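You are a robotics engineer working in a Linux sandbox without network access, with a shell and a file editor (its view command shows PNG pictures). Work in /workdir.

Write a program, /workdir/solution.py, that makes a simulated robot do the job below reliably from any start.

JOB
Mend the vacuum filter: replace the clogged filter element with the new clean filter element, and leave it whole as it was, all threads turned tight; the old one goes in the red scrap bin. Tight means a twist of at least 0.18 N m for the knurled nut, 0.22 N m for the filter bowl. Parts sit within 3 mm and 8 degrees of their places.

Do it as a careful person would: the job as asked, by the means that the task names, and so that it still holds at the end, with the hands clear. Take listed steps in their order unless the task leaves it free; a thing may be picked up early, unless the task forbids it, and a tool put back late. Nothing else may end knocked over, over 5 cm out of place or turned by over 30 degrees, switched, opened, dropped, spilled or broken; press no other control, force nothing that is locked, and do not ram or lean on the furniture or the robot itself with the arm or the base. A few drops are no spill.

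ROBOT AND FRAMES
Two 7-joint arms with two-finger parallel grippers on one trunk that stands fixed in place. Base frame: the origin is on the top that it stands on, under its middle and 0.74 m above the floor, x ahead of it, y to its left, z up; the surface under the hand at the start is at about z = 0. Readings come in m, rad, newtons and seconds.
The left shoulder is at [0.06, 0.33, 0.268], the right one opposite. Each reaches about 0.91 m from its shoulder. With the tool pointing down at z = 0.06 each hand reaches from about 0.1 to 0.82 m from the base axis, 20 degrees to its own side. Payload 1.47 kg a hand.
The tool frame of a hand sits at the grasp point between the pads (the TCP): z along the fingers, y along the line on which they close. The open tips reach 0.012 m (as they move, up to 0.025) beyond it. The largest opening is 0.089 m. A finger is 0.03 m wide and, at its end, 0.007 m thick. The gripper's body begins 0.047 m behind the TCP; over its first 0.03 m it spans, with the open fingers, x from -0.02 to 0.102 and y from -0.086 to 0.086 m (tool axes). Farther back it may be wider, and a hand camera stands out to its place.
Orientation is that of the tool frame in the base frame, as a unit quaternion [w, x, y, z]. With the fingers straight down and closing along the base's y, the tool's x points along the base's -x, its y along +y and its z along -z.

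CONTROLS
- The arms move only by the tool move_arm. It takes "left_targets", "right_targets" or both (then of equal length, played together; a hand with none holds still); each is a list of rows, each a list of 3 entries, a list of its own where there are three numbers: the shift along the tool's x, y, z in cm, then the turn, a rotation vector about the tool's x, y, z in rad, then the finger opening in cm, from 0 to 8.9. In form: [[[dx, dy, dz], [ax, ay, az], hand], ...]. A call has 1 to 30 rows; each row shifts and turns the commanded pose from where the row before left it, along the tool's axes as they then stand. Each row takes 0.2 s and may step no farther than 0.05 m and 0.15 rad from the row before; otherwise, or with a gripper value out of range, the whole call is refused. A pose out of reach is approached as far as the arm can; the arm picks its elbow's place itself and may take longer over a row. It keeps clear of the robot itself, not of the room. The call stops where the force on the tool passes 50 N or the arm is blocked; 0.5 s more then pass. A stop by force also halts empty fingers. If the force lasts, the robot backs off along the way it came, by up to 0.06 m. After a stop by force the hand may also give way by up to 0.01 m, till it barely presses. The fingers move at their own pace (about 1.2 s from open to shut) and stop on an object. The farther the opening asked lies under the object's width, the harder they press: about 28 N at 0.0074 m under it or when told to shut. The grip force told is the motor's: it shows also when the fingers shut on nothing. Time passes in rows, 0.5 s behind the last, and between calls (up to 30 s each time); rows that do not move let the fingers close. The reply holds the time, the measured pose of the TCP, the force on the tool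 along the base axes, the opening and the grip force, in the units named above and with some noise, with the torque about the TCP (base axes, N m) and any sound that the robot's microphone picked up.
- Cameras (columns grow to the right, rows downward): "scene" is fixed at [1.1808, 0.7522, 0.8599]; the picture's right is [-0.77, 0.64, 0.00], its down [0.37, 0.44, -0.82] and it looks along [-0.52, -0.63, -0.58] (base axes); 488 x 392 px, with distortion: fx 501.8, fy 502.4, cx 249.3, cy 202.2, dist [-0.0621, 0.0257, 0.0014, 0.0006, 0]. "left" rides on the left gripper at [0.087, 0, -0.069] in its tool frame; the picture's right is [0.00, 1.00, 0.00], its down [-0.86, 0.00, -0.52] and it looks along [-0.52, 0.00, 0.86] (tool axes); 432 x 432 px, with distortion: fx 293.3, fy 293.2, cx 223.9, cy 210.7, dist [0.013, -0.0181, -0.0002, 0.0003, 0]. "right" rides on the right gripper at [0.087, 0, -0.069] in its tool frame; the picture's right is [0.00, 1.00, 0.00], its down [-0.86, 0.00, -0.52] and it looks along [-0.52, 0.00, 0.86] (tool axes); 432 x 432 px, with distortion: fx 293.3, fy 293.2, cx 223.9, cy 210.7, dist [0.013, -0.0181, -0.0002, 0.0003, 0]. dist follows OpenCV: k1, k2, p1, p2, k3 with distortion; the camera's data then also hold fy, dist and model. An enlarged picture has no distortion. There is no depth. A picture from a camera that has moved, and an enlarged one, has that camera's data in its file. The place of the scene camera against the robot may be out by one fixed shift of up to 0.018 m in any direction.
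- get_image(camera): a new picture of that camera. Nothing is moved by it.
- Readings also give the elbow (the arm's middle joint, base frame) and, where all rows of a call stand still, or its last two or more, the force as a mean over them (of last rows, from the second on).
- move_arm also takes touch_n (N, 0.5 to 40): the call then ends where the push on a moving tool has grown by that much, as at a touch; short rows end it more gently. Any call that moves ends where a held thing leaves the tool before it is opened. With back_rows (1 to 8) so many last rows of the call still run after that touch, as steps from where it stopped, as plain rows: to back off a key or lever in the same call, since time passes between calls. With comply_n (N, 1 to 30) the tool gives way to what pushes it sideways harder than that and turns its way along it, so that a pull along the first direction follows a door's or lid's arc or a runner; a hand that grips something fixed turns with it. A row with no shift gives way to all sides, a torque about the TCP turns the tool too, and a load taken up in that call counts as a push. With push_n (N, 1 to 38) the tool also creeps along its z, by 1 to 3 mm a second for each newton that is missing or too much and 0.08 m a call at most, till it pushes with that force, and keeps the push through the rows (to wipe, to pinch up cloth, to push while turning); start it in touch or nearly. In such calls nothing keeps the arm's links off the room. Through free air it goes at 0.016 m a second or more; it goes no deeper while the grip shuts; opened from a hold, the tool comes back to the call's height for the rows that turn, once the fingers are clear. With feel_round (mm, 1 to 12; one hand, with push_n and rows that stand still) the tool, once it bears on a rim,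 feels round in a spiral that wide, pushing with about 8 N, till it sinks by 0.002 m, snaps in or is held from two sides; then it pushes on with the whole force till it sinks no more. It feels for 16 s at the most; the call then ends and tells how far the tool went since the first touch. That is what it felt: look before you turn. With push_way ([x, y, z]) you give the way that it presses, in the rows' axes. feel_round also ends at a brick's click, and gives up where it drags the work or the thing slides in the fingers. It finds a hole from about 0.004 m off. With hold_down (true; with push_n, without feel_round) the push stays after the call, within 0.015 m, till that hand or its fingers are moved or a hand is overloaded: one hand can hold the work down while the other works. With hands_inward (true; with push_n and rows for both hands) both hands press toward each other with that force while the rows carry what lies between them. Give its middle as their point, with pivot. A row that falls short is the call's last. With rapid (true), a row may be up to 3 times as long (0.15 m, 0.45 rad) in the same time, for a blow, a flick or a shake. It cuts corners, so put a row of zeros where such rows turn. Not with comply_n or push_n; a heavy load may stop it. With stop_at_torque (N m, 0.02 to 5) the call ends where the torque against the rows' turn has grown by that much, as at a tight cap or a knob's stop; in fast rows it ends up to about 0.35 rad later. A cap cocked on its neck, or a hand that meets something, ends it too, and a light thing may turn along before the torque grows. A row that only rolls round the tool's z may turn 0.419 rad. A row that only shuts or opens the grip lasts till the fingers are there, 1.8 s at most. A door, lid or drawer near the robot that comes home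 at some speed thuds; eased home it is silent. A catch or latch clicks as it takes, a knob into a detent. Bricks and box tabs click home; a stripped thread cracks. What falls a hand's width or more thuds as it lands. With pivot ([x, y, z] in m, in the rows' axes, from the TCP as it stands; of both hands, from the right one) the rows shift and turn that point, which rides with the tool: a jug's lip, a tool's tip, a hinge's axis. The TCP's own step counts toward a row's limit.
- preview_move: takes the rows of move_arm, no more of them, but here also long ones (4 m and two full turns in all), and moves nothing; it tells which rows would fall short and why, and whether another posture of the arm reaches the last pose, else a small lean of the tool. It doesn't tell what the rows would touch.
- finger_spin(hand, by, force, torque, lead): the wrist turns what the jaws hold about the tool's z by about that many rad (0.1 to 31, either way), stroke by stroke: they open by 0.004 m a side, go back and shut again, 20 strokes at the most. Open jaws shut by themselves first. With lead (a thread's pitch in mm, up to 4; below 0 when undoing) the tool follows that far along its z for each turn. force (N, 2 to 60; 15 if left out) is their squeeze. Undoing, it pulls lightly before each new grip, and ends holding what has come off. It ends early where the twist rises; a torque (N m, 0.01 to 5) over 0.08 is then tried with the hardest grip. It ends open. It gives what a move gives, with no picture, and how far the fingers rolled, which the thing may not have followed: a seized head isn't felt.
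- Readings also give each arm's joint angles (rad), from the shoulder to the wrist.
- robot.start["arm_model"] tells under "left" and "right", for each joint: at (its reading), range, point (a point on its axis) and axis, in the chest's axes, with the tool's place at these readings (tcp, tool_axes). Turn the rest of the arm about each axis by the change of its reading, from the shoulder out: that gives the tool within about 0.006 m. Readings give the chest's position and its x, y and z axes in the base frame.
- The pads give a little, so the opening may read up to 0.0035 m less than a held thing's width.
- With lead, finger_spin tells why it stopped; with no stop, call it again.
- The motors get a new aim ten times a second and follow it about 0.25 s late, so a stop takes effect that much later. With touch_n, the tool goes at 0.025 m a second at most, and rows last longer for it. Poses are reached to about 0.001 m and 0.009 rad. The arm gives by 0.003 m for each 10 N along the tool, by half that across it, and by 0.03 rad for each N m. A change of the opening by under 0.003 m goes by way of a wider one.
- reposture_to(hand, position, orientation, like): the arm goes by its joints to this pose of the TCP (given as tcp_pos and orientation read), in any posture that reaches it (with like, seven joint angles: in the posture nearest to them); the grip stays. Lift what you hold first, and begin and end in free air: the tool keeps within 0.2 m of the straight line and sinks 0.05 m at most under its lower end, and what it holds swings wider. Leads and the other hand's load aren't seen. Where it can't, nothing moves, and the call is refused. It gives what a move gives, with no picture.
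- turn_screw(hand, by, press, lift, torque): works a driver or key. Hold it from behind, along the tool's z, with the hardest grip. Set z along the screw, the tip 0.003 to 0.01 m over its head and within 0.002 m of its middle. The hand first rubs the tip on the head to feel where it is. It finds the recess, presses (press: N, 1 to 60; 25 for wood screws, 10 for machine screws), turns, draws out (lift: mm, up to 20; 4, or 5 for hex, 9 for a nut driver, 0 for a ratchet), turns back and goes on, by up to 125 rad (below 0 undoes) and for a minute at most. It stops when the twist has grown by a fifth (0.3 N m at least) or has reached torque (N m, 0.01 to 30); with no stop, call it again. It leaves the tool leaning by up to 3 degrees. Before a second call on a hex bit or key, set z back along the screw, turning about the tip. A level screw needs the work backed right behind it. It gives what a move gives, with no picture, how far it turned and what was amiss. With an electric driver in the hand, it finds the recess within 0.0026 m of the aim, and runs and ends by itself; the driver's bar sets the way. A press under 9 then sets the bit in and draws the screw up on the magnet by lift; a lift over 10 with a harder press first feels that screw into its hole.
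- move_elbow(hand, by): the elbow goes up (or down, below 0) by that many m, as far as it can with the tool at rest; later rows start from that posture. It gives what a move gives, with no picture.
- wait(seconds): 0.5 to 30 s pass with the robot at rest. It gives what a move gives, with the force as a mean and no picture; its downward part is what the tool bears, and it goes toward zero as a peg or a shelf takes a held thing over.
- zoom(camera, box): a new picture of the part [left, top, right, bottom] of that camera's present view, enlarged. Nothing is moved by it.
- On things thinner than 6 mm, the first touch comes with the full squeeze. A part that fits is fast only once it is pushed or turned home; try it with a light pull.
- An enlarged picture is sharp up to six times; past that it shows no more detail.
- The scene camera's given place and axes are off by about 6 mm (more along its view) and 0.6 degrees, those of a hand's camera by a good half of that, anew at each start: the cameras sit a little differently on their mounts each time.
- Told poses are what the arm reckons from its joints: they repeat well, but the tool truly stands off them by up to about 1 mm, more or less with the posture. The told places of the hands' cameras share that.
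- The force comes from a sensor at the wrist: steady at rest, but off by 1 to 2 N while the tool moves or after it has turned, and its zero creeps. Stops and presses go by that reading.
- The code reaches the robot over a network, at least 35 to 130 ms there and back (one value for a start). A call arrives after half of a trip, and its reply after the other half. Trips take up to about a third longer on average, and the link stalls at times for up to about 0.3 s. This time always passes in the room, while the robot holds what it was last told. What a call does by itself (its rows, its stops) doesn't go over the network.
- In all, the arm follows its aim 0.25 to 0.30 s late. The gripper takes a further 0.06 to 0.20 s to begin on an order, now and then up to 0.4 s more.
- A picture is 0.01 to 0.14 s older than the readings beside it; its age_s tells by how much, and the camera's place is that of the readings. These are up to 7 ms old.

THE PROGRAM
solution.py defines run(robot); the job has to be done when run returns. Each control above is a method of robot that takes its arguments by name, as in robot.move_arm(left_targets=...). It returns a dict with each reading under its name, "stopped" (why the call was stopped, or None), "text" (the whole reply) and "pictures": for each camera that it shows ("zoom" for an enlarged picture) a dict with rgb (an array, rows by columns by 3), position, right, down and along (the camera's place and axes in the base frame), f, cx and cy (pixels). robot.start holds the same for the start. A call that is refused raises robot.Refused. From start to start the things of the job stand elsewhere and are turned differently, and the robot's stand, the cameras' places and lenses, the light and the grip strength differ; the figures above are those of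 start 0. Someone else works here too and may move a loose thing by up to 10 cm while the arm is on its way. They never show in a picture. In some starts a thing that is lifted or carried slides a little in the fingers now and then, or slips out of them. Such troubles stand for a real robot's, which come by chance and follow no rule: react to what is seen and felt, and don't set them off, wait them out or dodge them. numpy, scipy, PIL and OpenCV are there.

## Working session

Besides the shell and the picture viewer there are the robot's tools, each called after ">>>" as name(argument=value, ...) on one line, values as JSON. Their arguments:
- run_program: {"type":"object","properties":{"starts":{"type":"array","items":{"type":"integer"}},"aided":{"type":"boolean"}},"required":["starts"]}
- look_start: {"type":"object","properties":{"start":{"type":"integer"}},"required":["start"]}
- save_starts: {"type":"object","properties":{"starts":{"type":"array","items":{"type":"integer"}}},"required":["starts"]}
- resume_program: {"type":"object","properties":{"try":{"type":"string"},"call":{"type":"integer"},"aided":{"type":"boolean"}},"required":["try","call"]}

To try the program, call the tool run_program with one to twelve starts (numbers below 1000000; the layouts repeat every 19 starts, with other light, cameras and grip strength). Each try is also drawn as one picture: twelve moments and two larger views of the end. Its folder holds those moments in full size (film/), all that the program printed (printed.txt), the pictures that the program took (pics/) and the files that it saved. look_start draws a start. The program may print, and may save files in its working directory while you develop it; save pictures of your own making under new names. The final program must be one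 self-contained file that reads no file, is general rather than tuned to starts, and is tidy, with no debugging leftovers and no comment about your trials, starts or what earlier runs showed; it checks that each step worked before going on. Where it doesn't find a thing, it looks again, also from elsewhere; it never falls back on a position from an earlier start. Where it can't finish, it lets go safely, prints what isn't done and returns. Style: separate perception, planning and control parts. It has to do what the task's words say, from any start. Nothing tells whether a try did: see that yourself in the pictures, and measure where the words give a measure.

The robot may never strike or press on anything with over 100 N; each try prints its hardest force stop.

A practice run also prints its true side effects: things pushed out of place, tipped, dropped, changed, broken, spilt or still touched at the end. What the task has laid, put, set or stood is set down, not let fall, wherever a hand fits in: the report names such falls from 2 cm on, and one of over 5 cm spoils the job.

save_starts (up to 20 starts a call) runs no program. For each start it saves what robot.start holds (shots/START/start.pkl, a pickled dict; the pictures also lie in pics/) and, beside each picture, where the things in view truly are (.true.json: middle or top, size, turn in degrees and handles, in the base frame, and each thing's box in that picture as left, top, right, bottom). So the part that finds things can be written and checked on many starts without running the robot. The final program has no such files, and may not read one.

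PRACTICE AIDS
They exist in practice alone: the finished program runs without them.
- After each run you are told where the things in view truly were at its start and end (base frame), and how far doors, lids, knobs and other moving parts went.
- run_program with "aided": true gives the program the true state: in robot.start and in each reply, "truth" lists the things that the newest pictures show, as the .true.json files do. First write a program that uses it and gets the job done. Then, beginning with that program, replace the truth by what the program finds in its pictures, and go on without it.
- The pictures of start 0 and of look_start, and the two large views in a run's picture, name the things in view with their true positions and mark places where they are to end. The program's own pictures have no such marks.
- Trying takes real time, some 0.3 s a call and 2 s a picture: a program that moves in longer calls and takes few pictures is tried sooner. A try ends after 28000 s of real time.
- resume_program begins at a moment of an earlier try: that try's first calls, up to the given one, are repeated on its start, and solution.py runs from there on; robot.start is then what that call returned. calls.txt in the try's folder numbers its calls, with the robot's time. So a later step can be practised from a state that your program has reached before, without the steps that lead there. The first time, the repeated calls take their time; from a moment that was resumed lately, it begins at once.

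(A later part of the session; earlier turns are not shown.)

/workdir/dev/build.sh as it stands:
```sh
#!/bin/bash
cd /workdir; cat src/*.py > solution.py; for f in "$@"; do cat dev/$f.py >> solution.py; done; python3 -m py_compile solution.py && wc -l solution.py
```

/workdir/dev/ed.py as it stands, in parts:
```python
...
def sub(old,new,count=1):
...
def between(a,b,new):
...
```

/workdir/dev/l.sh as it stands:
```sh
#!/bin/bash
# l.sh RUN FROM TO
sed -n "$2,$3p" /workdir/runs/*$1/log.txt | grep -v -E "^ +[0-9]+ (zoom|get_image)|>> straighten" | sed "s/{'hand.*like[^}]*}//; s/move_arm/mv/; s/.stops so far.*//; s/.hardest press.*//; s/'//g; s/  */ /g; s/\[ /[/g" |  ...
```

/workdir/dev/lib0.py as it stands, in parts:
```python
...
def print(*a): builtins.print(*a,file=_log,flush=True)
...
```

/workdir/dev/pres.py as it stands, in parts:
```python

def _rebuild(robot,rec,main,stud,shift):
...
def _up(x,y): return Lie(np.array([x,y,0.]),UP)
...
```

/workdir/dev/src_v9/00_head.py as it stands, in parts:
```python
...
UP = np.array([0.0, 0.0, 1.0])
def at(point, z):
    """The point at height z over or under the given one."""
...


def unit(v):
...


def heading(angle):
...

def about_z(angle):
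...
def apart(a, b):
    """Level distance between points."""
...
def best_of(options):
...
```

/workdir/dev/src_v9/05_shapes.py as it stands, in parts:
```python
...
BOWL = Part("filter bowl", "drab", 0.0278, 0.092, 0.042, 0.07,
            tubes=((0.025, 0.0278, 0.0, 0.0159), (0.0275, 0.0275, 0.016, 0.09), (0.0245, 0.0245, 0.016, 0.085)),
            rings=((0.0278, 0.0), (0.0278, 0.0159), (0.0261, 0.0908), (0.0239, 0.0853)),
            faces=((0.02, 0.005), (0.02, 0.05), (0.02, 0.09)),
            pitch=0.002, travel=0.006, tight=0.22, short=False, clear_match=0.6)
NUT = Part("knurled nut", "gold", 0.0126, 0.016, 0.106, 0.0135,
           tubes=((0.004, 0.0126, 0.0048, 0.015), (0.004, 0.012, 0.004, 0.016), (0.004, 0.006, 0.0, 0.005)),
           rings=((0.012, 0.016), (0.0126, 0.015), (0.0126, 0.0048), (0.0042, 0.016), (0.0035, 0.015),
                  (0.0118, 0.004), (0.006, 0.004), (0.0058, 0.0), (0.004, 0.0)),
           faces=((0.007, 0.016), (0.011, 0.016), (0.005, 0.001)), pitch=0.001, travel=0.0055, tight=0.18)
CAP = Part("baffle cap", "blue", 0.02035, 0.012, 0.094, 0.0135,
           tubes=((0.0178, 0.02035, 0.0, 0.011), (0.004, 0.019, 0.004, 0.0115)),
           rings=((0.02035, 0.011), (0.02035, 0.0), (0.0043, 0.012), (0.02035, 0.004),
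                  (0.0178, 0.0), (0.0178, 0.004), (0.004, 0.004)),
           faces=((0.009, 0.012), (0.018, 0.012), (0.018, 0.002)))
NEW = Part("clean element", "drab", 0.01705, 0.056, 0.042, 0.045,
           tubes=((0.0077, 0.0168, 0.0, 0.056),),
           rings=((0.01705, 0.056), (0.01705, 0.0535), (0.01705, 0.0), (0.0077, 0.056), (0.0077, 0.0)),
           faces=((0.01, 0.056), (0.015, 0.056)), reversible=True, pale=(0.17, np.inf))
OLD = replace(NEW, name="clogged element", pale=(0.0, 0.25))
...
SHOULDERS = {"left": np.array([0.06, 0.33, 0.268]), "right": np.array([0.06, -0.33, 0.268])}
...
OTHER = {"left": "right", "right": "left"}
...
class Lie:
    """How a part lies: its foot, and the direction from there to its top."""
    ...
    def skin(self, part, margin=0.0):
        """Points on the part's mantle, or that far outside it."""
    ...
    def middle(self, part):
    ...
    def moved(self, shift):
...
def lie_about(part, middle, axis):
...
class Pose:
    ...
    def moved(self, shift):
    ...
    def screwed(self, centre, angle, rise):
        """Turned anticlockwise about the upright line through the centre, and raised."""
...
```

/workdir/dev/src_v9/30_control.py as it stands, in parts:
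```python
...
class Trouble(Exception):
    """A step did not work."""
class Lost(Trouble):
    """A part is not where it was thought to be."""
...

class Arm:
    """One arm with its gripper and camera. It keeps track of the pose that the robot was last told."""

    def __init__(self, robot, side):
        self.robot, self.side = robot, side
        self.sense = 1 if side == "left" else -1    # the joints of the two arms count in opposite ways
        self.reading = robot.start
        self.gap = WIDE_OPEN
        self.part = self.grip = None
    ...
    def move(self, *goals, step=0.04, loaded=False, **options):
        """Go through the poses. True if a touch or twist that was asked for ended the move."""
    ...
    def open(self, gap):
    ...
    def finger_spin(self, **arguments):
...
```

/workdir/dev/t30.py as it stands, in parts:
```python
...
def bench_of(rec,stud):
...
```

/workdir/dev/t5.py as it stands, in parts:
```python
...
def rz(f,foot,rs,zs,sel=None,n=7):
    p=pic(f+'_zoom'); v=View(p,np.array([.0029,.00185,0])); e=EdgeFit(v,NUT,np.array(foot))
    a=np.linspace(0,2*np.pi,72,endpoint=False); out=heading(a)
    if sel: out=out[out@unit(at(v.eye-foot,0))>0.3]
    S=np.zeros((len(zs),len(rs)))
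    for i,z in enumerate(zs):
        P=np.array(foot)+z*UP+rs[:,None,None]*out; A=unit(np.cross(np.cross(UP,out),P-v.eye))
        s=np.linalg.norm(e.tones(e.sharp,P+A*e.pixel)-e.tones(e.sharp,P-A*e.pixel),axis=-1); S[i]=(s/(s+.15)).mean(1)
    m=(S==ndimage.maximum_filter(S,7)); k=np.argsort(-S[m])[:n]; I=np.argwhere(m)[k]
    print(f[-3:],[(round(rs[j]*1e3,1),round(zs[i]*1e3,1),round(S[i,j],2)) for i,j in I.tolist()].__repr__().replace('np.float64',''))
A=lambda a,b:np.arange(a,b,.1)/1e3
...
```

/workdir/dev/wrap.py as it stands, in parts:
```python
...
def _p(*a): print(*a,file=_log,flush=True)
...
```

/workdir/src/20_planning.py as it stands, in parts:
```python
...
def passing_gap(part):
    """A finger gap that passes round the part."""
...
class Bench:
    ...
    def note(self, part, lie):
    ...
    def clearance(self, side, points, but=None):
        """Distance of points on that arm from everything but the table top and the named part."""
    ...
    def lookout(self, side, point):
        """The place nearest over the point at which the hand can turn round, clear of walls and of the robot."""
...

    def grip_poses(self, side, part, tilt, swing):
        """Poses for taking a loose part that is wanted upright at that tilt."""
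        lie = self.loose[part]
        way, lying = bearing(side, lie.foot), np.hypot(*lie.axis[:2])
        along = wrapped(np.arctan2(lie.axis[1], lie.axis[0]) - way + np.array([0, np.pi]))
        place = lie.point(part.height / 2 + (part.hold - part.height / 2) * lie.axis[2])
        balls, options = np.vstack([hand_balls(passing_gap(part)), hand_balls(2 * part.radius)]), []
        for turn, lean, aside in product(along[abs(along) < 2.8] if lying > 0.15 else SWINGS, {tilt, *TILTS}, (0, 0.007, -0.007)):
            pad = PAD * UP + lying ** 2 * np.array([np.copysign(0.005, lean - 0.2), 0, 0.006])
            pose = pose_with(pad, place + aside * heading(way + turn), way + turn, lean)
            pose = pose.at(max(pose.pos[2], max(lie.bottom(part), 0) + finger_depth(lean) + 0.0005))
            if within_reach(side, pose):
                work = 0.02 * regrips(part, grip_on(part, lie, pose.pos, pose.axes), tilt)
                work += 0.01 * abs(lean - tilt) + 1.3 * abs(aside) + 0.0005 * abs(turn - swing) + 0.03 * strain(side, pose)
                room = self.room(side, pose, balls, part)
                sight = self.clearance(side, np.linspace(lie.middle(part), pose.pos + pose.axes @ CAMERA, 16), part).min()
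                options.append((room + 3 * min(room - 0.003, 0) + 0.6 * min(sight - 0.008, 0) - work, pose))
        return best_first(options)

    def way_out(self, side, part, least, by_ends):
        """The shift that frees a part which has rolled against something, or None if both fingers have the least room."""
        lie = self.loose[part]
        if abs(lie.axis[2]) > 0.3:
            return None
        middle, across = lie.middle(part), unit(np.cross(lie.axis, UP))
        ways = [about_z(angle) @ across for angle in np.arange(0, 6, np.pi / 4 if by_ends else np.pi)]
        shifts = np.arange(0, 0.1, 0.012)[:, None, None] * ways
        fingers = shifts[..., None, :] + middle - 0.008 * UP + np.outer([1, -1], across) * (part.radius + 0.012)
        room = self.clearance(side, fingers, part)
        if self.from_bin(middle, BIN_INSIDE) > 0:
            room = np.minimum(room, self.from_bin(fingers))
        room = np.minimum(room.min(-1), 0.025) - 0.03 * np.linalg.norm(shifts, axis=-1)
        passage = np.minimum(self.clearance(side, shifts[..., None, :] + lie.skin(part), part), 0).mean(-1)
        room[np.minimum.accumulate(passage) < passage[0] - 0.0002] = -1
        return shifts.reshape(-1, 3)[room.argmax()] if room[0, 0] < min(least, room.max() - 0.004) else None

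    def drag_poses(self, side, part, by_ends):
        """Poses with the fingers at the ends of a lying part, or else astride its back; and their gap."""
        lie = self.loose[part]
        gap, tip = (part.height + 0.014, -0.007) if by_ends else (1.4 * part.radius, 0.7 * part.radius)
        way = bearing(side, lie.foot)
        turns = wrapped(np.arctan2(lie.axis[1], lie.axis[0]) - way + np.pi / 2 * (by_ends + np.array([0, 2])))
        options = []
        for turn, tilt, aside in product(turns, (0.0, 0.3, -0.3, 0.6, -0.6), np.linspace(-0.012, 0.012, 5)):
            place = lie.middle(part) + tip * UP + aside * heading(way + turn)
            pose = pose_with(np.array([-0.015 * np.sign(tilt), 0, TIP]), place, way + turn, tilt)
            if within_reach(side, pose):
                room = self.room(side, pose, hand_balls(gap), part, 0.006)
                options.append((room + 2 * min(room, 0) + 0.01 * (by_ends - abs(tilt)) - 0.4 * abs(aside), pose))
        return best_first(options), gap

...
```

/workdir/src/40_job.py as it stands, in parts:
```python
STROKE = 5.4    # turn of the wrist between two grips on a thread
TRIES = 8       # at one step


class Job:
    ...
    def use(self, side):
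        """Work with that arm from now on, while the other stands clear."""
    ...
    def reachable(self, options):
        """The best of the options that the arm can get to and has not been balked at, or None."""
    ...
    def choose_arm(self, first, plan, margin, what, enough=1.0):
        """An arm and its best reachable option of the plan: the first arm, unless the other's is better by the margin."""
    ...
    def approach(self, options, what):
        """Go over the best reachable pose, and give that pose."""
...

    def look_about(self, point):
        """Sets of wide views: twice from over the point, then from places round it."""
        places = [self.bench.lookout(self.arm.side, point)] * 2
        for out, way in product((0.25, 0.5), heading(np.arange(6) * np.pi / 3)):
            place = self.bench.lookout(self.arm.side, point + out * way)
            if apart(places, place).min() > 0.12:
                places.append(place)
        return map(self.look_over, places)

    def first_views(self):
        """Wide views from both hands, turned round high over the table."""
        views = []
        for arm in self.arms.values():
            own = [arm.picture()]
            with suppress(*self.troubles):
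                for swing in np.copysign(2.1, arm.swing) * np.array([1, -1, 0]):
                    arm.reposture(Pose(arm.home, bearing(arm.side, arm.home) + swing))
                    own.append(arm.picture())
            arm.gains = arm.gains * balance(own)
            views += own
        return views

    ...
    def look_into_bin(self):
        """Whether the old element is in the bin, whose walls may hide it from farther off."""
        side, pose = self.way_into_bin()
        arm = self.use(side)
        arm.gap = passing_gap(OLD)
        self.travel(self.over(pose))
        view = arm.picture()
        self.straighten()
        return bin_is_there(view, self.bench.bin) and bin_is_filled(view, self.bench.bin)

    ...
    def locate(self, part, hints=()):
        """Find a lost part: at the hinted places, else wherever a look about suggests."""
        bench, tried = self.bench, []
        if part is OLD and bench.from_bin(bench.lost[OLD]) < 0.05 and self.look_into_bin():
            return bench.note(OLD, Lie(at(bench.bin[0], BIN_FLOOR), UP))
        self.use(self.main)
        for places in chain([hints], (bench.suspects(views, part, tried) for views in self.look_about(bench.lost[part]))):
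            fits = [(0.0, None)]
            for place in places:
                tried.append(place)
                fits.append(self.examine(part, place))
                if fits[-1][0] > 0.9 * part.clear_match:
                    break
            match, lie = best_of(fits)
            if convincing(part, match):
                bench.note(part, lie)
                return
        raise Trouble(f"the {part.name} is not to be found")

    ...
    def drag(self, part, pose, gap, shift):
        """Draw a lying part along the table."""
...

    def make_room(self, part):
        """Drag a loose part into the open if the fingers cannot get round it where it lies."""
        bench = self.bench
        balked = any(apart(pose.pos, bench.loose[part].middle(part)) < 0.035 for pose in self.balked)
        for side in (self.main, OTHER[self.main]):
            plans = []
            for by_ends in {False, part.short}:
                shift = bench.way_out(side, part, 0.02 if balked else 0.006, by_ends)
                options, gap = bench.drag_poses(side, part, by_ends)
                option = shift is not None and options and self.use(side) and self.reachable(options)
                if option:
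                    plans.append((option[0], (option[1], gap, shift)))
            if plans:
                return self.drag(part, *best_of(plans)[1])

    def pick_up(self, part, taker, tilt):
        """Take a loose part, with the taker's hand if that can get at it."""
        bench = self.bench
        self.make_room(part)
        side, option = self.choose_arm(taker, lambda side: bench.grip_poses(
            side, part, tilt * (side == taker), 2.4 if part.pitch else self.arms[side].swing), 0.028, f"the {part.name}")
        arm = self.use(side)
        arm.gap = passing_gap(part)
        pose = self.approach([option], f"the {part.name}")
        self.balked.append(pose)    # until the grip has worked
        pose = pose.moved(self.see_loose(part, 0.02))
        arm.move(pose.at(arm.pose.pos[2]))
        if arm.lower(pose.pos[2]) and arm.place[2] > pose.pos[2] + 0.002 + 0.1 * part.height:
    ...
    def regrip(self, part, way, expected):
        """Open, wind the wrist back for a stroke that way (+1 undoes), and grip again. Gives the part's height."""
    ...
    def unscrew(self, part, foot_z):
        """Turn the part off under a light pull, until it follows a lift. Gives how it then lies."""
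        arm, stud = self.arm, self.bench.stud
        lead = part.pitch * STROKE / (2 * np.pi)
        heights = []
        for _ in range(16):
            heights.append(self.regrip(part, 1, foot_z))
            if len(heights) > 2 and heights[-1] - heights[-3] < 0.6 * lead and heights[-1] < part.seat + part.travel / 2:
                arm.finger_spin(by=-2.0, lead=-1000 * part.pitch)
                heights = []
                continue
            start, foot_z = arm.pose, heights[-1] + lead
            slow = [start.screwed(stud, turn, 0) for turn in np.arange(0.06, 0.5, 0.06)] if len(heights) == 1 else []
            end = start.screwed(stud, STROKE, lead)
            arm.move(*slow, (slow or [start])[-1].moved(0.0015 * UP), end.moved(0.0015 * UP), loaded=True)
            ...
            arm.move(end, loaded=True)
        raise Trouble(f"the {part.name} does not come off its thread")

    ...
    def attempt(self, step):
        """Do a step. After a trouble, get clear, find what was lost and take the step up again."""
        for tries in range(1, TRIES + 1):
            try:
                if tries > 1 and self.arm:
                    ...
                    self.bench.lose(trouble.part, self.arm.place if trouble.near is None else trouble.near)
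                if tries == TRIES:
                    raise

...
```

```bash
cd /workdir; n=$(grep -n ">> make_room" runs/059_start5015/log.txt | head -1 | cut -d: -f1); W=170 dev/l.sh 059_start5015 $((n)) $((n+175)) | grep -E "drag|reachable|touch|!!|fit_|T clog|T red|preview" | sed 's/ q \[[^]]*\]//' | awk '/preview/{c++; if(c>1) next} !/preview/{c=0} {print}' | head -40; cd dev; cat > t36.py <<'E'
from t30 import *
b=bench_of('058_start5015',[.5802,-.0398,0]); print(b.bin)
for x,y in ((.799,.084),(.764,.1),(.74,.11),(.72,.12)):
  b.note(OLD,lie_about(OLD,np.array([x,y,.017]),unit(np.array([.42,.91,0]))))
  for side in SHOULDERS:
    print(x,side,[(round(m,3),p.pos.round(3),round(p.yaw,2),p.tilt) for m,p in b.grip_poses(side,OLD,.7,0)[:2]],b.way_out(side,OLD,.02,True))
E
python3 t36.py | sed 's/np.float64//g'
```

```text
 = reachable [[0.0019,Pose[785.8 89.8 39.2],2.71,-0.60]] [0.0019,Pose[785.8 89.8 39.2],2.71,-0.60] 0.3s
>> drag [clogged element,Pose[785.8 89.8 39.2],2.71,-0.60,0.0700,[-0.0326 0.0152 0. ]]
 = fit_near [clogged element] [0.7490,Lie[812.4 108.6 17. ][-0.42 -0.91 0. ]] 0.1s
 39 387.7 l mv 18 {touch_n: 2} [785.2 90.6 38.9] F [0.1, -0.2, -0.3] Tz 0.01 gap 0.07 0.0 el -0.0 
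 41 391.1 l mv 8 {touch_n: 6} [752.8 105.1 39.9] F [-0.4, 0.2, -0.3] Tz 0.0 gap 0.0559 9.8 el 0.0 
 T clogged filter element [0.767, 0.098, 0.018] tilt 90 yaw -25.0 [-0.005, 0.042]
 T clogged filter element [0.764, 0.1, 0.017] tilt 90 yaw -25.0 [-0.005, 0.04]
 = fit_anyhow [clogged element] [0.6423,Lie[751.9 73.9 17. ][0.42 0.91 -0. ]] 4.3s
 = reachable [[-0.0440,Pose[757.4 85.9 29.9],-2.00,-0.60]] [-0.0440,Pose[757.4 85.9 29.9],-2.00,-0.60] 0.3s
 = reachable [[-0.0440,Pose[757.4 85.9 29.9],-2.00,-0.60]] [-0.0440,Pose[757.4 85.9 29.9],-2.00,-0.60] 0.4s
 = fit_near [clogged element] [0.7585,Lie[753.6 73.4 16.4][0.43 0.9 -0. ]] 0.2s
 63 440.4 r mv 20 {touch_n: 4} [757.6 85.9 43.6] F [-0.2, -0.2, 0.1] Tz 0.0 gap 0.0529 0.1 el -0.03 {stopped: 19 (right hand): touch}
 T red scrap bin [0.866, 0.063, 0.038] tilt 0 yaw 163.0 [0.0, 0.075]
 = fit_near [clogged element] [0.8743,Lie[753.5 74. 15.6][0.43 0.9 -0. ]] 0.2s
!! pick_up Trouble(the fingers do not get round the clogged element)
 = reachable [[-0.0001,Pose[861.9 51.8 71.9],-0.33,0.70]] [-0.0001,Pose[861.9 51.8 71.9],-0.33,0.70] 0.1s
 = reachable [[-0.0440,Pose[757.4 85.9 29.9],-2.00,-0.60]] [-0.0555,Pose[755.9 82.5 27. ],1.14,0.97] 0.1s
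 = reachable [[-0.0555,Pose[755.9 82.5 27. ],1.14,0.97]] [-0.0555,Pose[755.9 82.5 27. ],1.14,0.97] 0.1s
 = fit_near [clogged element] [0.9280,Lie[752.2 74.9 14.3][0.43 0.9 -0. ]] 0.1s
 78 476.6 r mv 20 {touch_n: 4} [757. 84.3 54.7] F [-0.3, 0.0, 0.2] Tz -0.03 gap 0.0529 0.1 el -0.07 {stopped: 17 (right hand): touch}
 T red scrap bin [0.867, 0.062, 0.038] tilt 0 yaw 163.0 [0.0, 0.075]
 = fit_near [clogged element] [0.9323,Lie[752.2 74.6 14.9][0.42 0.91 -0. ]] 0.2s
!! pick_up Trouble(the fingers do not get round the clogged element)
 = reachable [[-0.0001,Pose[861.9 51.8 71.9],-0.33,0.70]] [-0.0001,Pose[861.9 51.8 71.9],-0.33,0.70] 0.1s
!! pick_up Trouble(the clogged element is out of reach)
 = reachable [[-0.0001,Pose[861.9 51.8 71.9],-0.33,0.70]] [-0.0001,Pose[861.9 51.8 71.9],-0.33,0.70] 0.1s
 = reachable [[-0.0440,Pose[757.4 85.9 29.9],-2.00,-0.60]] [-0.0440,Pose[757.4 85.9 29.9],-2.00,-0.60] 0.3s
 = reachable [[-0.0440,Pose[757.4 85.9 29.9],-2.00,-0.60]] [-0.0440,Pose[757.4 85.9 29.9],-2.00,-0.60] 0.3s
 = fit_near [clogged element] [0.7552,Lie[753.1 73.1 16.1][0.43 0.9 -0. ]] 0.2s
 98 523.1 r mv 20 {touch_n: 4} [758. 86.3 42.2] F [0.3, 0.1, 0.0] Tz 0.02 gap 0.0529 0.0 el -0.03 {stopped: 20 (right hand): touch}
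 T red scrap bin [0.869, 0.062, 0.038] tilt 0 yaw 162.0 [0.0, 0.075]
 = fit_near [clogged element] [0.8707,Lie[753.9 74.1 15.9][0.43 0.9 -0. ]] 0.1s
!! pick_up Trouble(the fingers do not get round the clogged element)
 = reachable [[-0.0001,Pose[861.9 51.8 71.9],-0.33,0.70]] [-0.0001,Pose[861.9 51.8 71.9],-0.33,0.70] 0.1s
 = reachable [[-0.0440,Pose[757.4 85.9 29.9],-2.00,-0.60]] [-0.0555,Pose[755.9 82.5 27. ],1.14,0.97] 0.1s
 = reachable [[-0.0555,Pose[755.9 82.5 27. ],1.14,0.97]] [-0.0555,Pose[755.9 82.5 27. ],1.14,0.97] 0.1s
 = fit_near [clogged element] [0.9340,Lie[752.2 75.5 14.7][0.43 0.9 -0. ]] 0.2s
 114 559.0 r mv 20 {touch_n: 4} [757.1 83.7 53. ] F [0.4, 0.0, -0.4] Tz 0.04 gap 0.0529 0.0 el -0.07 {stopped: 17 (right hand): touch}
 T red scrap bin [0.87, 0.063, 0.038] tilt 0 yaw 162.0 [0.0, 0.075]
 = fit_near [clogged element] [0.9255,Lie[751.7 74.8 14.7][0.43 0.91 -0. ]] 0.2s
(array([0.864, 0.056, 0.   ]), (2.8623399732707004))
0.799 left [] [-0.033  0.015  0.   ]
0.799 right [((-0.134), array([0.791, 0.067, 0.027]), (1.14), 0.97), ((-0.139), array([0.794, 0.074, 0.027]), (1.14), 0.97)] [-0.033  0.015  0.   ]
0.764 left [] None
0.764 right [((-0.049), array([0.756, 0.083, 0.027]), (1.14), 0.97), ((-0.052), array([0.758, 0.087, 0.03 ]), (-2.0), -0.6)] None
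0.74 left [((-0.009), array([0.735, 0.098, 0.032]), (-2.0), -0.45), ((-0.012), array([0.734, 0.097, 0.03 ]), (-2.0), -0.6)] None
0.74 right [((-0.01), array([0.735, 0.098, 0.032]), (-2.0), -0.45), ((-0.012), array([0.734, 0.097, 0.03 ]), (-2.0), -0.6)] None
0.72 left [((-0.01), array([0.715, 0.108, 0.032]), (-2.0), -0.45), ((-0.016), array([0.713, 0.105, 0.029]), (1.14), 0.7)] None
0.72 right [((-0.011), array([0.715, 0.108, 0.032]), (-2.0), -0.45), ((-0.017), array([0.718, 0.115, 0.032]), (-2.0), -0.45)] None
```

```bash
cd /workdir/dev; cat > e56.py <<'E'
from ed import *
sub('''    def grip_poses(self, side, part, tilt, swing):
        """Poses for taking a loose part that is wanted upright at that tilt."""
        lie = self.loose[part]
''','''    def grip_poses(self, side, part, lie, tilt=0.0, swing=0.0):
        """Poses for taking a part that lies so and is wanted upright at that tilt."""
''')
between('''    def way_out(''','''    def drag_poses(''','''    def ease(self, part, lie):
        """Merit of the best grip that either arm would have on the part; on its side in the open, that is about 0."""
        return max((merit for side in SHOULDERS for merit, _ in self.grip_poses(side, part, lie)), default=-1)

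    def way_out(self, side, part, gain, by_ends):
        """The shift that best frees a part which has rolled against something, or None if none gains that much ease."""
        lie = self.loose[part]
        wanted = self.ease(part, lie) + gain
        if wanted > 0:
            return None
        across = unit(np.cross(lie.axis, UP))
        ways = [about_z(angle) @ across for angle in np.arange(0, 6, np.pi / 4 if by_ends else np.pi)]
        shifts = np.arange(0, 0.1, 0.012)[:, None, None] * ways
        passage = np.minimum(self.clearance(side, shifts[..., None, :] + lie.skin(part), part), 0).mean(-1)
        free = np.minimum.accumulate(passage) > passage[0] - 0.0002
        options = [(self.ease(part, lie.moved(shift)) - 0.1 * np.linalg.norm(shift), shift) for shift in shifts[2::2][free[2::2]]]
        return best_of([(wanted, None), *options])[1]

''')
between('''    def make_room(self, part):''','''        arm = self.use(side)
        arm.gap = passing_gap(part)
        pose = self.approach([option]''','''    def make_room(self, part):
        """Drag a lying part into the open if the fingers cannot get round it where it is."""
        bench = self.bench
        balked = any(apart(pose.pos, bench.loose[part].middle(part)) < 0.035 for pose in self.balked)
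        for side in (self.main, OTHER[self.main]):
            plans = []
            for by_ends in {False, part.short}:
                options, gap = bench.drag_poses(side, part, by_ends)
                shift = bench.way_out(side, part, 0.005 if balked else 0.025, by_ends) if options else None
                option = shift is not None and self.use(side) and self.reachable(options)
                if option:
                    plans.append((option[0], (option[1], gap, shift)))
            if plans:
                return self.drag(part, *best_of(plans)[1])

    def pick_up(self, part, taker, tilt):
        """Take a loose part, with the taker's hand if that can get at it."""
        bench = self.bench
        if abs(bench.loose[part].axis[2]) < 0.3:
            self.make_room(part)

        def grips(side):
            swing = 2.4 if part.pitch else self.arms[side].swing
            return bench.grip_poses(side, part, bench.loose[part], tilt * (side == taker), swing)

        side, option = self.choose_arm(taker, grips, 0.028, f"the {part.name}")
''')
E
python3 e56.py; sed -i 's/b.grip_poses(side,OLD,.7,0)/b.grip_poses(side,OLD,b.loose[OLD],.7,0)/; s/,b.way_out(side,OLD,.02,True))/,b.way_out(side,OLD,.025,True),time.process_time())/' t36.py; python3 t36.py | sed 's/np.float64//g'; ./build.sh wrap pres p5015
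```

```text
(array([0.864, 0.056, 0.   ]), (2.8623399732707004))
0.799 left [] [-0.065  0.03   0.   ] 4.502190882
0.799 right [((-0.134), array([0.791, 0.067, 0.027]), (1.14), 0.97), ((-0.139), array([0.794, 0.074, 0.027]), (1.14), 0.97)] [-0.065  0.03   0.   ] 5.209885437
0.764 left [] [-0.017  0.045  0.   ] 6.570269418
0.764 right [((-0.049), array([0.756, 0.083, 0.027]), (1.14), 0.97), ((-0.052), array([0.758, 0.087, 0.03 ]), (-2.0), -0.6)] [-0.017  0.045  0.   ] 7.968462422
0.74 left [((-0.009), array([0.735, 0.098, 0.032]), (-2.0), -0.45), ((-0.012), array([0.734, 0.097, 0.03 ]), (-2.0), -0.6)] None 8.10350094
0.74 right [((-0.01), array([0.735, 0.098, 0.032]), (-2.0), -0.45), ((-0.012), array([0.734, 0.097, 0.03 ]), (-2.0), -0.6)] None 8.204513278
0.72 left [((-0.01), array([0.715, 0.108, 0.032]), (-2.0), -0.45), ((-0.016), array([0.713, 0.105, 0.029]), (1.14), 0.7)] None 8.383796275
0.72 right [((-0.011), array([0.715, 0.108, 0.032]), (-2.0), -0.45), ((-0.017), array([0.718, 0.115, 0.032]), (-2.0), -0.45)] None 8.509606949
1971 solution.py
```

>>> resume_program(try="058_start5015", call=171, aided=true)

```text
start 5015: the program ran to its end; ended at 481 s after 100 calls; force stops 0; side effects: none; picture: runs/060_start5015/film.png
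truly, at the start (base frame, m): clean filter element middle [0.47, -0.062, 0.028], turned -159.0 degrees; baffle cap middle [0.58, -0.04, 0.1], turned 180.0 degrees; knurled nut middle [0.58, -0.04, 0.114], turned 180.0 degrees; filter bowl middle [0.58, -0.04, 0.088], turned 180.0 degrees; clogged filter element middle [0.58, -0.04, 0.07], turned -180.0 degrees; red scrap bin top [0.861, 0.05, 0.003], turned 163.0 degrees; leaflet middle [0.629, -0.257, 0.133], turned -169.0 degrees
truly, at the end (base frame, m): clean filter element middle [0.47, -0.062, 0.028], turned -159.0 degrees; baffle cap middle [0.408, -0.031, 0.006], turned 162.0 degrees; filter bowl middle [0.451, 0.08, 0.046], turned -42.0 degrees; clogged filter element middle [0.87, 0.049, 0.031], turned -155.0 degrees; red scrap bin top [0.861, 0.05, 0.003], turned 163.0 degrees; red scrap bin middle [0.865, 0.063, 0.038], turned 163.0 degrees; leaflet middle [0.629, -0.257, 0.133], turned -169.0 degrees
scrapped
```

```bash
cd /workdir/dev; rm -rf src_v9; cp -r ../src src_v9; ./build.sh wrap abuse
```

```text
1990 solution.py
```

>>> run_program(starts=[5016,5017,5018,5019,5021,5023,5025,5027,5029,5031], aided=true)

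```text
start 5016: the program ran to its end; ended at 950 s after 555 calls; force stops 0; side effects: filter clogged was dropped, not set down; picture: runs/061_start5016/film.png
truly, at the start (base frame, m): clean filter element middle [0.459, -0.031, 0.028], turned 105.0 degrees; baffle cap middle [0.58, -0.04, 0.1], turned 180.0 degrees; knurled nut middle [0.58, -0.04, 0.114], turned 180.0 degrees; filter bowl middle [0.58, -0.04, 0.088], turned 180.0 degrees; clogged filter element middle [0.58, -0.04, 0.07], turned -180.0 degrees; red scrap bin top [0.705, 0.075, 0.003], turned 162.0 degrees; leaflet middle [0.621, -0.278, 0.133], turned -173.0 degrees
truly, at the end (base frame, m): clean filter element middle [0.58, -0.04, 0.07], turned 73.0 degrees; baffle cap middle [0.58, -0.04, 0.1], turned -144.0 degrees; knurled nut middle [0.58, -0.04, 0.114], turned -152.0 degrees; filter bowl middle [0.58, -0.04, 0.088], turned -83.0 degrees; clogged filter element middle [0.682, 0.048, 0.02], turned -5.0 degrees; red scrap bin top [0.705, 0.075, 0.003], turned 162.0 degrees; red scrap bin middle [0.709, 0.088, 0.038], turned 162.0 degrees; leaflet middle [0.621, -0.278, 0.133], turned -173.0 degrees
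!! pick_up the knurled nut is not where it was
The element is changed, nut and bowl are tight, and the old element is in the bin.

start 5017: the program ran to its end; ended at 271 s after 148 calls; force stops 0; side effects: filter nut on the floor; picture: runs/061_start5017/film.png
truly, at the start (base frame, m): clean filter element middle [0.527, 0.042, 0.028], turned -81.0 degrees; baffle cap middle [0.58, -0.04, 0.1], turned 180.0 degrees; knurled nut middle [0.58, -0.04, 0.114], turned 180.0 degrees; filter bowl middle [0.58, -0.04, 0.088], turned 180.0 degrees; clogged filter element middle [0.58, -0.04, 0.07], turned -180.0 degrees; red scrap bin top [0.726, -0.014, 0.003], turned -163.0 degrees; leaflet middle [0.691, -0.272, 0.133], turned -162.0 degrees
truly, at the end (base frame, m): clean filter element middle [0.527, 0.042, 0.028], turned -81.0 degrees; baffle cap middle [0.58, -0.04, 0.1], turned 180.0 degrees; knurled nut middle [-1.09, 0.131, -0.727], turned -5.0 degrees; filter bowl middle [0.41, -0.138, 0.028], turned -42.0 degrees; clogged filter element middle [0.58, -0.04, 0.07], turned -180.0 degrees; red scrap bin top [0.726, -0.014, 0.003], turned -163.0 degrees; red scrap bin middle [0.722, -0.002, 0.038], turned -163.0 degrees; leaflet middle [0.691, -0.272, 0.133], turned -162.0 degrees
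!! locate on the floor
('on the floor')
                     ^^^^^^^^^^^^^^^^^^^^^^^^^^^^^^^^^^
RuntimeError: on the floor

start 5018: the program ran to its end; ended at 852 s after 489 calls; force stops 0; side effects: none; picture: runs/061_start5018/film.png
truly, at the start (base frame, m): clean filter element middle [0.191, -0.025, 0.028], turned 159.0 degrees; baffle cap middle [0.29, 0.18, 0.1], turned -90.0 degrees; knurled nut middle [0.29, 0.18, 0.114], turned -90.0 degrees; filter bowl middle [0.29, 0.18, 0.088], turned -90.0 degrees; clogged filter element middle [0.29, 0.18, 0.07], turned -90.0 degrees; red scrap bin top [0.301, 0.442, 0.003], turned -91.0 degrees; leaflet middle [0.561, 0.057, 0.133], turned -95.0 degrees; red scrap bin middle [0.288, 0.443, 0.038], turned -91.0 degrees
truly, at the end (base frame, m): clean filter element middle [0.29, 0.18, 0.07], turned -164.0 degrees; baffle cap middle [0.29, 0.18, 0.1], turned -68.0 degrees; knurled nut middle [0.29, 0.18, 0.114], turned 148.0 degrees; filter bowl middle [0.29, 0.18, 0.088], turned 94.0 degrees; clogged filter element middle [0.311, 0.442, 0.031], turned 145.0 degrees; leaflet middle [0.561, 0.057, 0.133], turned -95.0 degrees; red scrap bin middle [0.288, 0.443, 0.038], turned -91.0 degrees
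The element is changed, nut and bowl are tight, and the old element is in the bin.

start 5019: the program ran to its end; ended at 1598 s after 817 calls; force stops 0; side effects: none; picture: runs/061_start5019/film.png
truly, at the start (base frame, m): clean filter element middle [0.163, -0.254, 0.028], turned -131.0 degrees; baffle cap middle [0.29, -0.07, 0.1], turned -90.0 degrees; knurled nut middle [0.29, -0.07, 0.114], turned -90.0 degrees; filter bowl middle [0.29, -0.07, 0.088], turned -90.0 degrees; clogged filter element middle [0.29, -0.07, 0.07], turned -90.0 degrees; leaflet middle [0.546, 0.027, 0.133], turned -109.0 degrees; red scrap bin middle [0.227, 0.222, 0.038], turned -117.0 degrees
truly, at the end (base frame, m): clean filter element middle [0.29, -0.07, 0.07], turned 119.0 degrees; baffle cap middle [0.29, -0.07, 0.1], turned 12.0 degrees; knurled nut middle [0.29, -0.07, 0.114], turned 151.0 degrees; filter bowl middle [0.29, -0.07, 0.088], turned 26.0 degrees; clogged filter element middle [0.243, 0.216, 0.031], turned 61.0 degrees; red scrap bin top [0.239, 0.218, 0.003], turned -117.0 degrees; leaflet middle [0.546, 0.027, 0.133], turned -109.0 degrees; red scrap bin middle [0.227, 0.224, 0.038], turned -117.0 degrees
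!! pick_up the clean element is not where it was
!! pick_up the baffle cap is not where it was
The element is changed, nut and bowl are tight, and the old element is in the bin.

start 5021: the program ran to its end; ended at 1030 s after 575 calls; force stops 0; side effects: none; picture: runs/061_start5021/film.png
truly, at the start (base frame, m): clean filter element middle [0.519, -0.107, 0.028], turned 29.0 degrees; baffle cap middle [0.39, -0.07, 0.1], turned -90.0 degrees; knurled nut middle [0.39, -0.07, 0.114], turned -90.0 degrees; filter bowl middle [0.39, -0.07, 0.088], turned -90.0 degrees; clogged filter element middle [0.39, -0.07, 0.07], turned -90.0 degrees; red scrap bin top [0.239, 0.077, 0.003], turned -62.0 degrees; red scrap bin middle [0.227, 0.071, 0.038], turned -62.0 degrees; leaflet middle [0.679, 0.005, 0.133], turned -83.0 degrees
truly, at the end (base frame, m): clean filter element middle [0.39, -0.07, 0.07], turned 63.0 degrees; baffle cap middle [0.39, -0.07, 0.1], turned 4.0 degrees; knurled nut middle [0.39, -0.07, 0.114], turned 127.0 degrees; filter bowl middle [0.39, -0.07, 0.088], turned -55.0 degrees; clogged filter element middle [0.249, 0.071, 0.031], turned -16.0 degrees; red scrap bin top [0.239, 0.077, 0.003], turned -62.0 degrees; red scrap bin middle [0.227, 0.071, 0.038], turned -62.0 degrees; leaflet middle [0.679, 0.005, 0.133], turned -83.0 degrees
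The element is changed, nut and bowl are tight, and the old element is in the bin.

start 5023: the program ran to its end; ended at 1752 s after 982 calls; force stops 3, the hardest at 50 N; side effects: none; picture: runs/061_start5023/film.png
truly, at the start (base frame, m): clean filter element middle [0.031, -0.082, 0.028], turned 27.0 degrees; baffle cap middle [0.14, 0.08, 0.1], turned -90.0 degrees; knurled nut middle [0.14, 0.08, 0.114], turned -90.0 degrees; filter bowl middle [0.14, 0.08, 0.088], turned -90.0 degrees; clogged filter element middle [0.14, 0.08, 0.07], turned -90.0 degrees; red scrap bin top [0.021, 0.201, 0.003], turned -82.0 degrees; leaflet middle [0.39, 0.2, 0.133], turned -96.0 degrees
truly, at the end (base frame, m): clean filter element middle [0.14, 0.08, 0.07], turned 137.0 degrees; baffle cap middle [0.14, 0.08, 0.1], turned 65.0 degrees; knurled nut middle [0.14, 0.08, 0.114], turned -43.0 degrees; filter bowl middle [0.14, 0.08, 0.088], turned -54.0 degrees; clogged filter element middle [0.017, 0.207, 0.031], turned -103.0 degrees; red scrap bin top [0.021, 0.201, 0.003], turned -82.0 degrees; red scrap bin middle [0.008, 0.199, 0.038], turned -82.0 degrees; leaflet middle [0.39, 0.2, 0.133], turned -96.0 degrees
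!! unscrew the right arm did not get where it was sent
!! unscrew the right arm did not get where it was sent
!! unscrew the right arm did not get where it was sent
!! pick_up the clogged element is not where it was
!! drag the clean element is not where it was
!! drag the clean element is not where it was
The element is changed, nut and bowl are tight, and the old element is in the bin.

start 5025: the program ran to its end; ended at 1090 s after 603 calls; force stops 0; side effects: none; picture: runs/061_start5025/film.png
truly, at the start (base frame, m): clean filter element middle [0.12, -0.118, 0.028], turned 5.0 degrees; baffle cap middle [0.226, -0.042, 0.1], turned -135.0 degrees; knurled nut middle [0.226, -0.042, 0.114], turned -135.0 degrees; filter bowl middle [0.226, -0.042, 0.088], turned -135.0 degrees; clogged filter element middle [0.226, -0.042, 0.07], turned -135.0 degrees; red scrap bin top [0.353, 0.044, 0.003], turned -174.0 degrees; leaflet middle [0.393, -0.265, 0.133], turned -143.0 degrees; red scrap bin middle [0.351, 0.057, 0.038], turned -174.0 degrees
truly, at the end (base frame, m): clean filter element middle [0.227, -0.042, 0.07], turned -176.0 degrees; baffle cap middle [0.226, -0.042, 0.1], turned -86.0 degrees; knurled nut middle [0.226, -0.042, 0.114], turned 70.0 degrees; filter bowl middle [0.226, -0.042, 0.088], turned -16.0 degrees; clogged filter element middle [0.352, 0.039, 0.031], turned 151.0 degrees; red scrap bin top [0.353, 0.044, 0.003], turned -174.0 degrees; red scrap bin middle [0.352, 0.057, 0.038], turned -174.0 degrees; leaflet middle [0.393, -0.265, 0.133], turned -143.0 degrees
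The element is changed, nut and bowl are tight, and the old element is in the bin.

start 5027: the program ran to its end; ended at 537 s after 279 calls; force stops 0; side effects: none; picture: runs/061_start5027/film.png
truly, at the start (base frame, m): clean filter element middle [0.1, -0.097, 0.028], turned -174.0 degrees; baffle cap middle [0.297, 0.028, 0.1], turned -135.0 degrees; knurled nut middle [0.297, 0.028, 0.114], turned -135.0 degrees; filter bowl middle [0.297, 0.028, 0.088], turned -135.0 degrees; clogged filter element middle [0.297, 0.028, 0.07], turned -135.0 degrees; red scrap bin top [0.432, 0.267, 0.003], turned -164.0 degrees; leaflet middle [0.445, -0.168, 0.133], turned -115.0 degrees; red scrap bin middle [0.428, 0.28, 0.038], turned -164.0 degrees
truly, at the end (base frame, m): clean filter element middle [0.1, -0.097, 0.028], turned -174.0 degrees; baffle cap middle [0.246, -0.582, 0.021], turned -140.0 degrees; knurled nut middle [0.198, 0.051, 0.008], turned -38.0 degrees; filter bowl middle [0.275, 0.201, 0.046], turned 40.0 degrees; clogged filter element middle [0.297, 0.028, 0.07], turned -135.0 degrees; red scrap bin middle [0.428, 0.28, 0.038], turned -164.0 degrees
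!! locate the baffle cap is not to be found
                                  ^^^^^^^^^^^^^^^^^^^^^^^^^^^^^^^^^^^^^^^^^
RuntimeError: not found

start 5029: the program ran to its end; ended at 340 s after 199 calls; force stops 0; side effects: filter baffle on the floor; picture: runs/061_start5029/film.png
truly, at the start (base frame, m): clean filter element middle [0.471, -0.062, 0.028], turned -112.0 degrees; baffle cap middle [0.58, -0.04, 0.1], turned 180.0 degrees; knurled nut middle [0.58, -0.04, 0.114], turned 180.0 degrees; filter bowl middle [0.58, -0.04, 0.088], turned 180.0 degrees; clogged filter element middle [0.58, -0.04, 0.07], turned -180.0 degrees; leaflet middle [0.538, -0.303, 0.133], turned -174.0 degrees
truly, at the end (base frame, m): clean filter element middle [0.471, -0.062, 0.028], turned -112.0 degrees; baffle cap middle [0.167, 3.172, -0.734], turned 48.0 degrees; knurled nut middle [0.689, 0.064, 0.013], turned 140.0 degrees; filter bowl middle [0.45, 0.08, 0.046], turned -130.0 degrees; clogged filter element middle [0.58, -0.04, 0.07], turned -180.0 degrees; red scrap bin top [0.753, 0.054, 0.003], turned -161.0 degrees; red scrap bin middle [0.748, 0.067, 0.038], turned -161.0 degrees; leaflet middle [0.538, -0.303, 0.133], turned -174.0 degrees
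!! unscrew the left arm did not get where it was sent
!! locate on the floor
('on the floor')
                     ^^^^^^^^^^^^^^^^^^^^^^^^^^^^^^^^^^
RuntimeError: on the floor

start 5031: the program ran to its end; ended at 1137 s after 633 calls; force stops 0; side effects: none; picture: runs/061_start5031/film.png
truly, at the start (base frame, m): clean filter element middle [0.204, -0.167, 0.028], turned 8.0 degrees; baffle cap middle [0.24, -0.02, 0.1], turned -90.0 degrees; knurled nut middle [0.24, -0.02, 0.114], turned -90.0 degrees; filter bowl middle [0.24, -0.02, 0.088], turned -90.0 degrees; clogged filter element middle [0.24, -0.02, 0.07], turned -90.0 degrees; leaflet middle [0.537, 0.0, 0.133], turned -98.0 degrees; red scrap bin middle [0.173, 0.17, 0.038], turned -87.0 degrees
truly, at the end (base frame, m): clean filter element middle [0.24, -0.02, 0.07], turned 14.0 degrees; baffle cap middle [0.24, -0.02, 0.1], turned 157.0 degrees; knurled nut middle [0.294, -0.166, 0.1], turned 128.0 degrees; filter bowl middle [0.31, -0.15, 0.046], turned 34.0 degrees; clogged filter element middle [0.193, 0.17, 0.031], turned 34.0 degrees; red scrap bin top [0.186, 0.17, 0.003], turned -87.0 degrees
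!! pick_up the knurled nut is not where it was
!! locate the knurled nut is not to be found
                                  ^^^^^^^^^^^^^^^^^^^^^^^^^^^^^^^^^^^^^^^^^
RuntimeError: not found
```

```bash
cd /workdir; for r in 061_start5023 061_start5029; do n=$(grep -n "!! unscrew" runs/$r/log.txt | head -1 | cut -d: -f1); grep -n "!!" runs/$r/log.txt | head -6 | cut -c1-70; W=250 dev/l.sh $r $((n-16)) $((n)) | sed 's/ q \[[^]]*\]//'; done; grep -B1 "!! unscrew" runs/061_start5023/log.txt | grep move_arm | sed 's/  */ /g' | cut -c1-300
```

```text
139:!! INJECT filter bowl 1 9
142:!! lift Lost('the filter bowl slipped out of the fingers')
179:!! unscrew Trouble('the right arm did not get where it was sent')
207:!! unscrew Trouble('the right arm did not get where it was sent')
235:!! unscrew Trouble('the right arm did not get where it was sent')
402:!! INJECT baffle cap 6 14
 = examine [filter bowl] [0.6446,Lie[139.6 79.1 48. ][-0. -0. 1.]] 1.7s
>> remove [filter bowl]
>> take_off [filter bowl]
 = reachable [[0.0249,Pose[139.7 78.9 125. ],-1.02,0.00]] [0.0249,Pose[139.7 78.9 125. ],-1.02,0.00] 0.1s
 96 164.7 r mv 1 [139.6 78.8 257.7] F [-0.2, -0.4, -0.1] Tz 0.01 gap 0.0744 0.0 el 0.03 
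 97 170.5 r reposture_t 0 [139.6 79. 257.7] F [-1.9, -1.3, -0.8] Tz -0.01 gap 0.0744 0.1 el 0.04 
 98 171.7 r mv 3 [139.8 78.3 172.9] F [-1.6, -1.6, -0.9] Tz 0.0 gap 0.0744 0.1 el 0.02 
 = fit_on_stud [filter bowl] [0.7367,Lie[139.7 78.9 48.5][0. -0. 1.]] 0.2s
 100 174.3 r mv 9 {touch_n: 6} [139.5 78.7 132. ] F [0.4, 0.0, 0.1] Tz 0.01 gap 0.0744 0.0 el 0.01 
>> unscrew [filter bowl,0.0485]
 101 175.1 r mv 1 [139.6 78.6 131.8] F [0.1, -0.3, 0.1] Tz 0.01 gap 0.0744 0.0 el 0.01 
 = fit_on_stud [filter bowl] [0.6382,Lie[139.7 78.9 48.1][0. -0. 1.]] 0.2s
 103 176.8 r mv 1 [140.3 79.1 132.4] F [2.5, 0.7, 0.3] Tz -0.02 gap 0.056 26.4 el 0.01 
 104 181.5 r mv 21 [140.8 80.3 134.2] F [2.3, 1.3, 0.9] Tz -0.18 gap 0.056 26.7 el 0.01 {stopped: 21 (right hand): the force on the tool passed its limit at 50 N (the readings are from after the stop)}
!! unscrew Trouble(the right arm did not get where it was sent)
124:!! INJECT filter bowl 1 9
127:!! lift Lost('the filter bowl slipped out of the fingers')
164:!! unscrew Trouble('the left arm did not get where it was sent')
290:!! INJECT knurled nut 3 13
294:!! put_aside Lost('the knurled nut slipped out of the fingers')
335:!! INJECT baffle cap 2 13
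 = examine [filter bowl] [0.6134,Lie[579.9 -40.2 48. ][-0. -0. 1.]] 1.7s
>> remove [filter bowl]
>> take_off [filter bowl]
 = reachable [[0.0249,Pose[580. -40.3 125. ],-3.02,0.00]] [0.0249,Pose[580. -40.3 125. ],-3.02,0.00] 0.1s
 85 146.3 l mv 1 [564.6 -27.3 309.5] F [0.1, -0.1, -0.1] Tz 0.0 gap 0.0748 0.1 el -0.03 
 86 152.1 l reposture_t 0 [564.9 -27.4 309.5] F [-0.2, -0.2, -0.1] Tz 0.01 gap 0.0748 0.1 el -0.03 
 87 153.9 l mv 5 [579.2 -40.4 172.6] F [-0.2, -0.4, -0.1] Tz 0.0 gap 0.0748 0.1 el -0.04 
 = fit_on_stud [filter bowl] [0.6902,Lie[580. -40.3 48.2][0. -0. 1.]] 0.2s
 89 156.6 l mv 9 {touch_n: 6} [579.9 -40.1 131.5] F [-0.2, 0.1, 0.0] Tz 0.0 gap 0.0748 0.1 el -0.04 
>> unscrew [filter bowl,0.0482]
 90 157.4 l mv 1 [579.9 -40.2 132. ] F [0.0, 0.1, -0.1] Tz 0.0 gap 0.0748 0.0 el -0.04 
 = fit_on_stud [filter bowl] [0.6357,Lie[580. -40.3 48. ][-0. -0. 1.]] 0.2s
 92 159.1 l mv 1 [580. -40.3 132. ] F [-0.4, 0.1, 0.2] Tz 0.0 gap 0.0557 25.0 el -0.04 
 93 163.0 l mv 21 [579.7 -40.1 132.9] F [0.6, 0.5, 0.3] Tz 0.02 gap 0.056 25.4 el -0.1 {stopped: 17 (left hand): the held thing left the tool}
!! unscrew Trouble(the left arm did not get where it was sent)
 104 181.5 r move_arm 21 [140.8 80.3 134.2] F [2.3, 1.3, 0.9] Tz -0.18 gap 0.056 26.7 q [ 0.8 -0. 0.5 2.4 0. 0.8 -2.2] el 0.01 {'stopped': '21 (right hand): the force on the tool passed its limit at 50 N (the readings are from after the stop)'}
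 123 212.3 r move_arm 14 [139.9 80. 132.3] F [-0.7, -1.6, -0.6] Tz -0.1 gap 0.0556 26.7 q [ 0.8 -0. 0.6 2.4 0. 0.8 0.6] el 0.01 {'stopped': '8 (right hand): the force on the tool passed its limit at 50 N (the readings are from after the stop)'}
 142 241.1 r move_arm 14 [140.4 80. 132.4] F [0.5, 0.2, 0.1] Tz -0.1 gap 0.056 26.9 q [ 0.8 -0. 0.6 2.4 0. 0.8 -1.8] el 0.01 {'stopped': '14 (right hand): the force on the tool passed its limit at 50 N (the readings are from after the stop)'}
```

```bash
cd /workdir/dev; cat > e57.py <<'E'
from ed import *
between('''        lead = part.pitch * STROKE / (2 * np.pi)
''','''        raise Trouble(f"the {part.name} does not come off its thread")''','''        lead, nearly_off = part.pitch * STROKE / (2 * np.pi), part.seat + 0.7 * part.travel
        heights = []
        for _ in range(16):
            heights.append(self.regrip(part, 1, foot_z))
            if len(heights) > 2 and heights[-1] - heights[-3] < 0.6 * lead and heights[-1] < part.seat + part.travel / 2:
                arm.finger_spin(by=-2.0, lead=-1000 * part.pitch)
                heights = []
                continue
            start, end, foot_z = arm.pose, arm.pose, heights[-1]
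            if len(heights) > 1 or foot_z < nearly_off:    # a part that has fallen back on may need no turn
                slow = [start.screwed(stud, turn, 0) for turn in np.arange(0.06, 0.5, 0.06)] if len(heights) == 1 else []
                end, foot_z = start.screwed(stud, STROKE, lead), foot_z + lead
                arm.move(*slow, (slow or [start])[-1].moved(0.0015 * UP), end.moved(0.0015 * UP), loaded=True)
            if foot_z >= nearly_off and not arm.move(end.moved(0.0065 * UP), step=0.0025, touch_n=4, loaded=True):
                return Lie(at(arm.place, arm.place[2] - start.pos[2] + heights[-1]), UP)
            arm.move(end, loaded=True)
''')
between('''    def look_about(self, point):''','''    def first_views(''','''    def look_about(self, point):
        """Sets of wide views: twice from over the point, then from places round it; if nothing is held, by each arm."""
        for side in (self.arm.side, OTHER[self.arm.side])[:1 if self.arm.part else 2]:
            self.use(side)
            places = [self.bench.lookout(side, point)] * 2
            for out, way in product((0.25, 0.5), heading(np.arange(6) * np.pi / 3)):
                place = self.bench.lookout(side, point + out * way)
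                if apart(places, place).min() > 0.12:
                    places.append(place)
            yield from map(self.look_over, places)

''')
sub('''        raise Trouble(f"the {part.name} is not to be found")''','''        raise Missing(f"the {part.name} is not to be found")''')
sub('''class Arm:''','''class Missing(Trouble):
    """A whole search has not turned up a lost part."""


class Arm:''')
sub('''        for tries in range(1, TRIES + 1):
''','''        searches = 0
        for tries in range(1, TRIES + 1):
''')
sub('''                if tries == TRIES:
''','''                searches += isinstance(trouble, Missing)
                if tries == TRIES or searches == SEARCHES:
''')
sub('''TRIES = 8       # at one step
''','''TRIES = 8       # at one step
SEARCHES = 2    # in vain, before a part is given up
''')
E
python3 e57.py; cat >> pres.py <<'E'
def _again(robot,rec,main):
    x=[float(v) for v in [l for l in open(f'/workdir/runs/{rec}/log.txt') if '= stud' in l][-1].replace('[',' ').replace(']',' ').split()[2:]]
    return _rebuild(robot,rec,main,x[:3],x[3:])
def _after_loss(job,part,near,then):
    first=[1]
    def step():
        if first and first.pop(): raise Lost(part,'slipped',np.array(near))
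        then()
    try: job.attempt(step); print('done')
    except Exception: _p(_tb.format_exc()); print(_tb.format_exc()[-100:])
E
cat > p5023.py <<'E'
def run(robot):
    job,b=_again(robot,'061_start5023','right'); b.fitted=[OLD,CAP,NUT]; b.note(NEW,_up(.031,-.082))
    _after_loss(job,BOWL,b.stud,partial(job.remove,BOWL))
E
cat > p5027.py <<'E'
def run(robot):
    job,b=_again(robot,'061_start5027','left'); b.fitted=[OLD]; b.note(NEW,_up(.1,-.097)); b.note(NUT,_up(.198,.051)); b.note(BOWL,_up(.275,.201))
    _after_loss(job,CAP,job.arm.place,partial(job.install,CAP))
E
./build.sh wrap pres p5023; grep -A4 "INJECT baffle" ../runs/061_start5027/log.txt | cut -c1-110
```

```text
1982 solution.py
!! INJECT baffle cap 2 13
    196 381.6 l move_arm 13  [ 247.4 -112.1   45.3] F [-0.1, 0.1, 0.0] Tz -0.02 gap 0.0307 0.1 q [ 0.9  0.3  0
        T baffle cap [0.264, -0.566, 0.021] tilt 90 yaw -140.0 [-0.008, 0.049]
!! put_aside Lost('the baffle cap slipped out of the fingers')
    197 382.6 l move_arm 2  [ 247.  -112.3  125.1] F [0.0, 0.1, -0.1] Tz -0.01 gap 0.0307 0.1 q [ 0.9  0.2  0.
```

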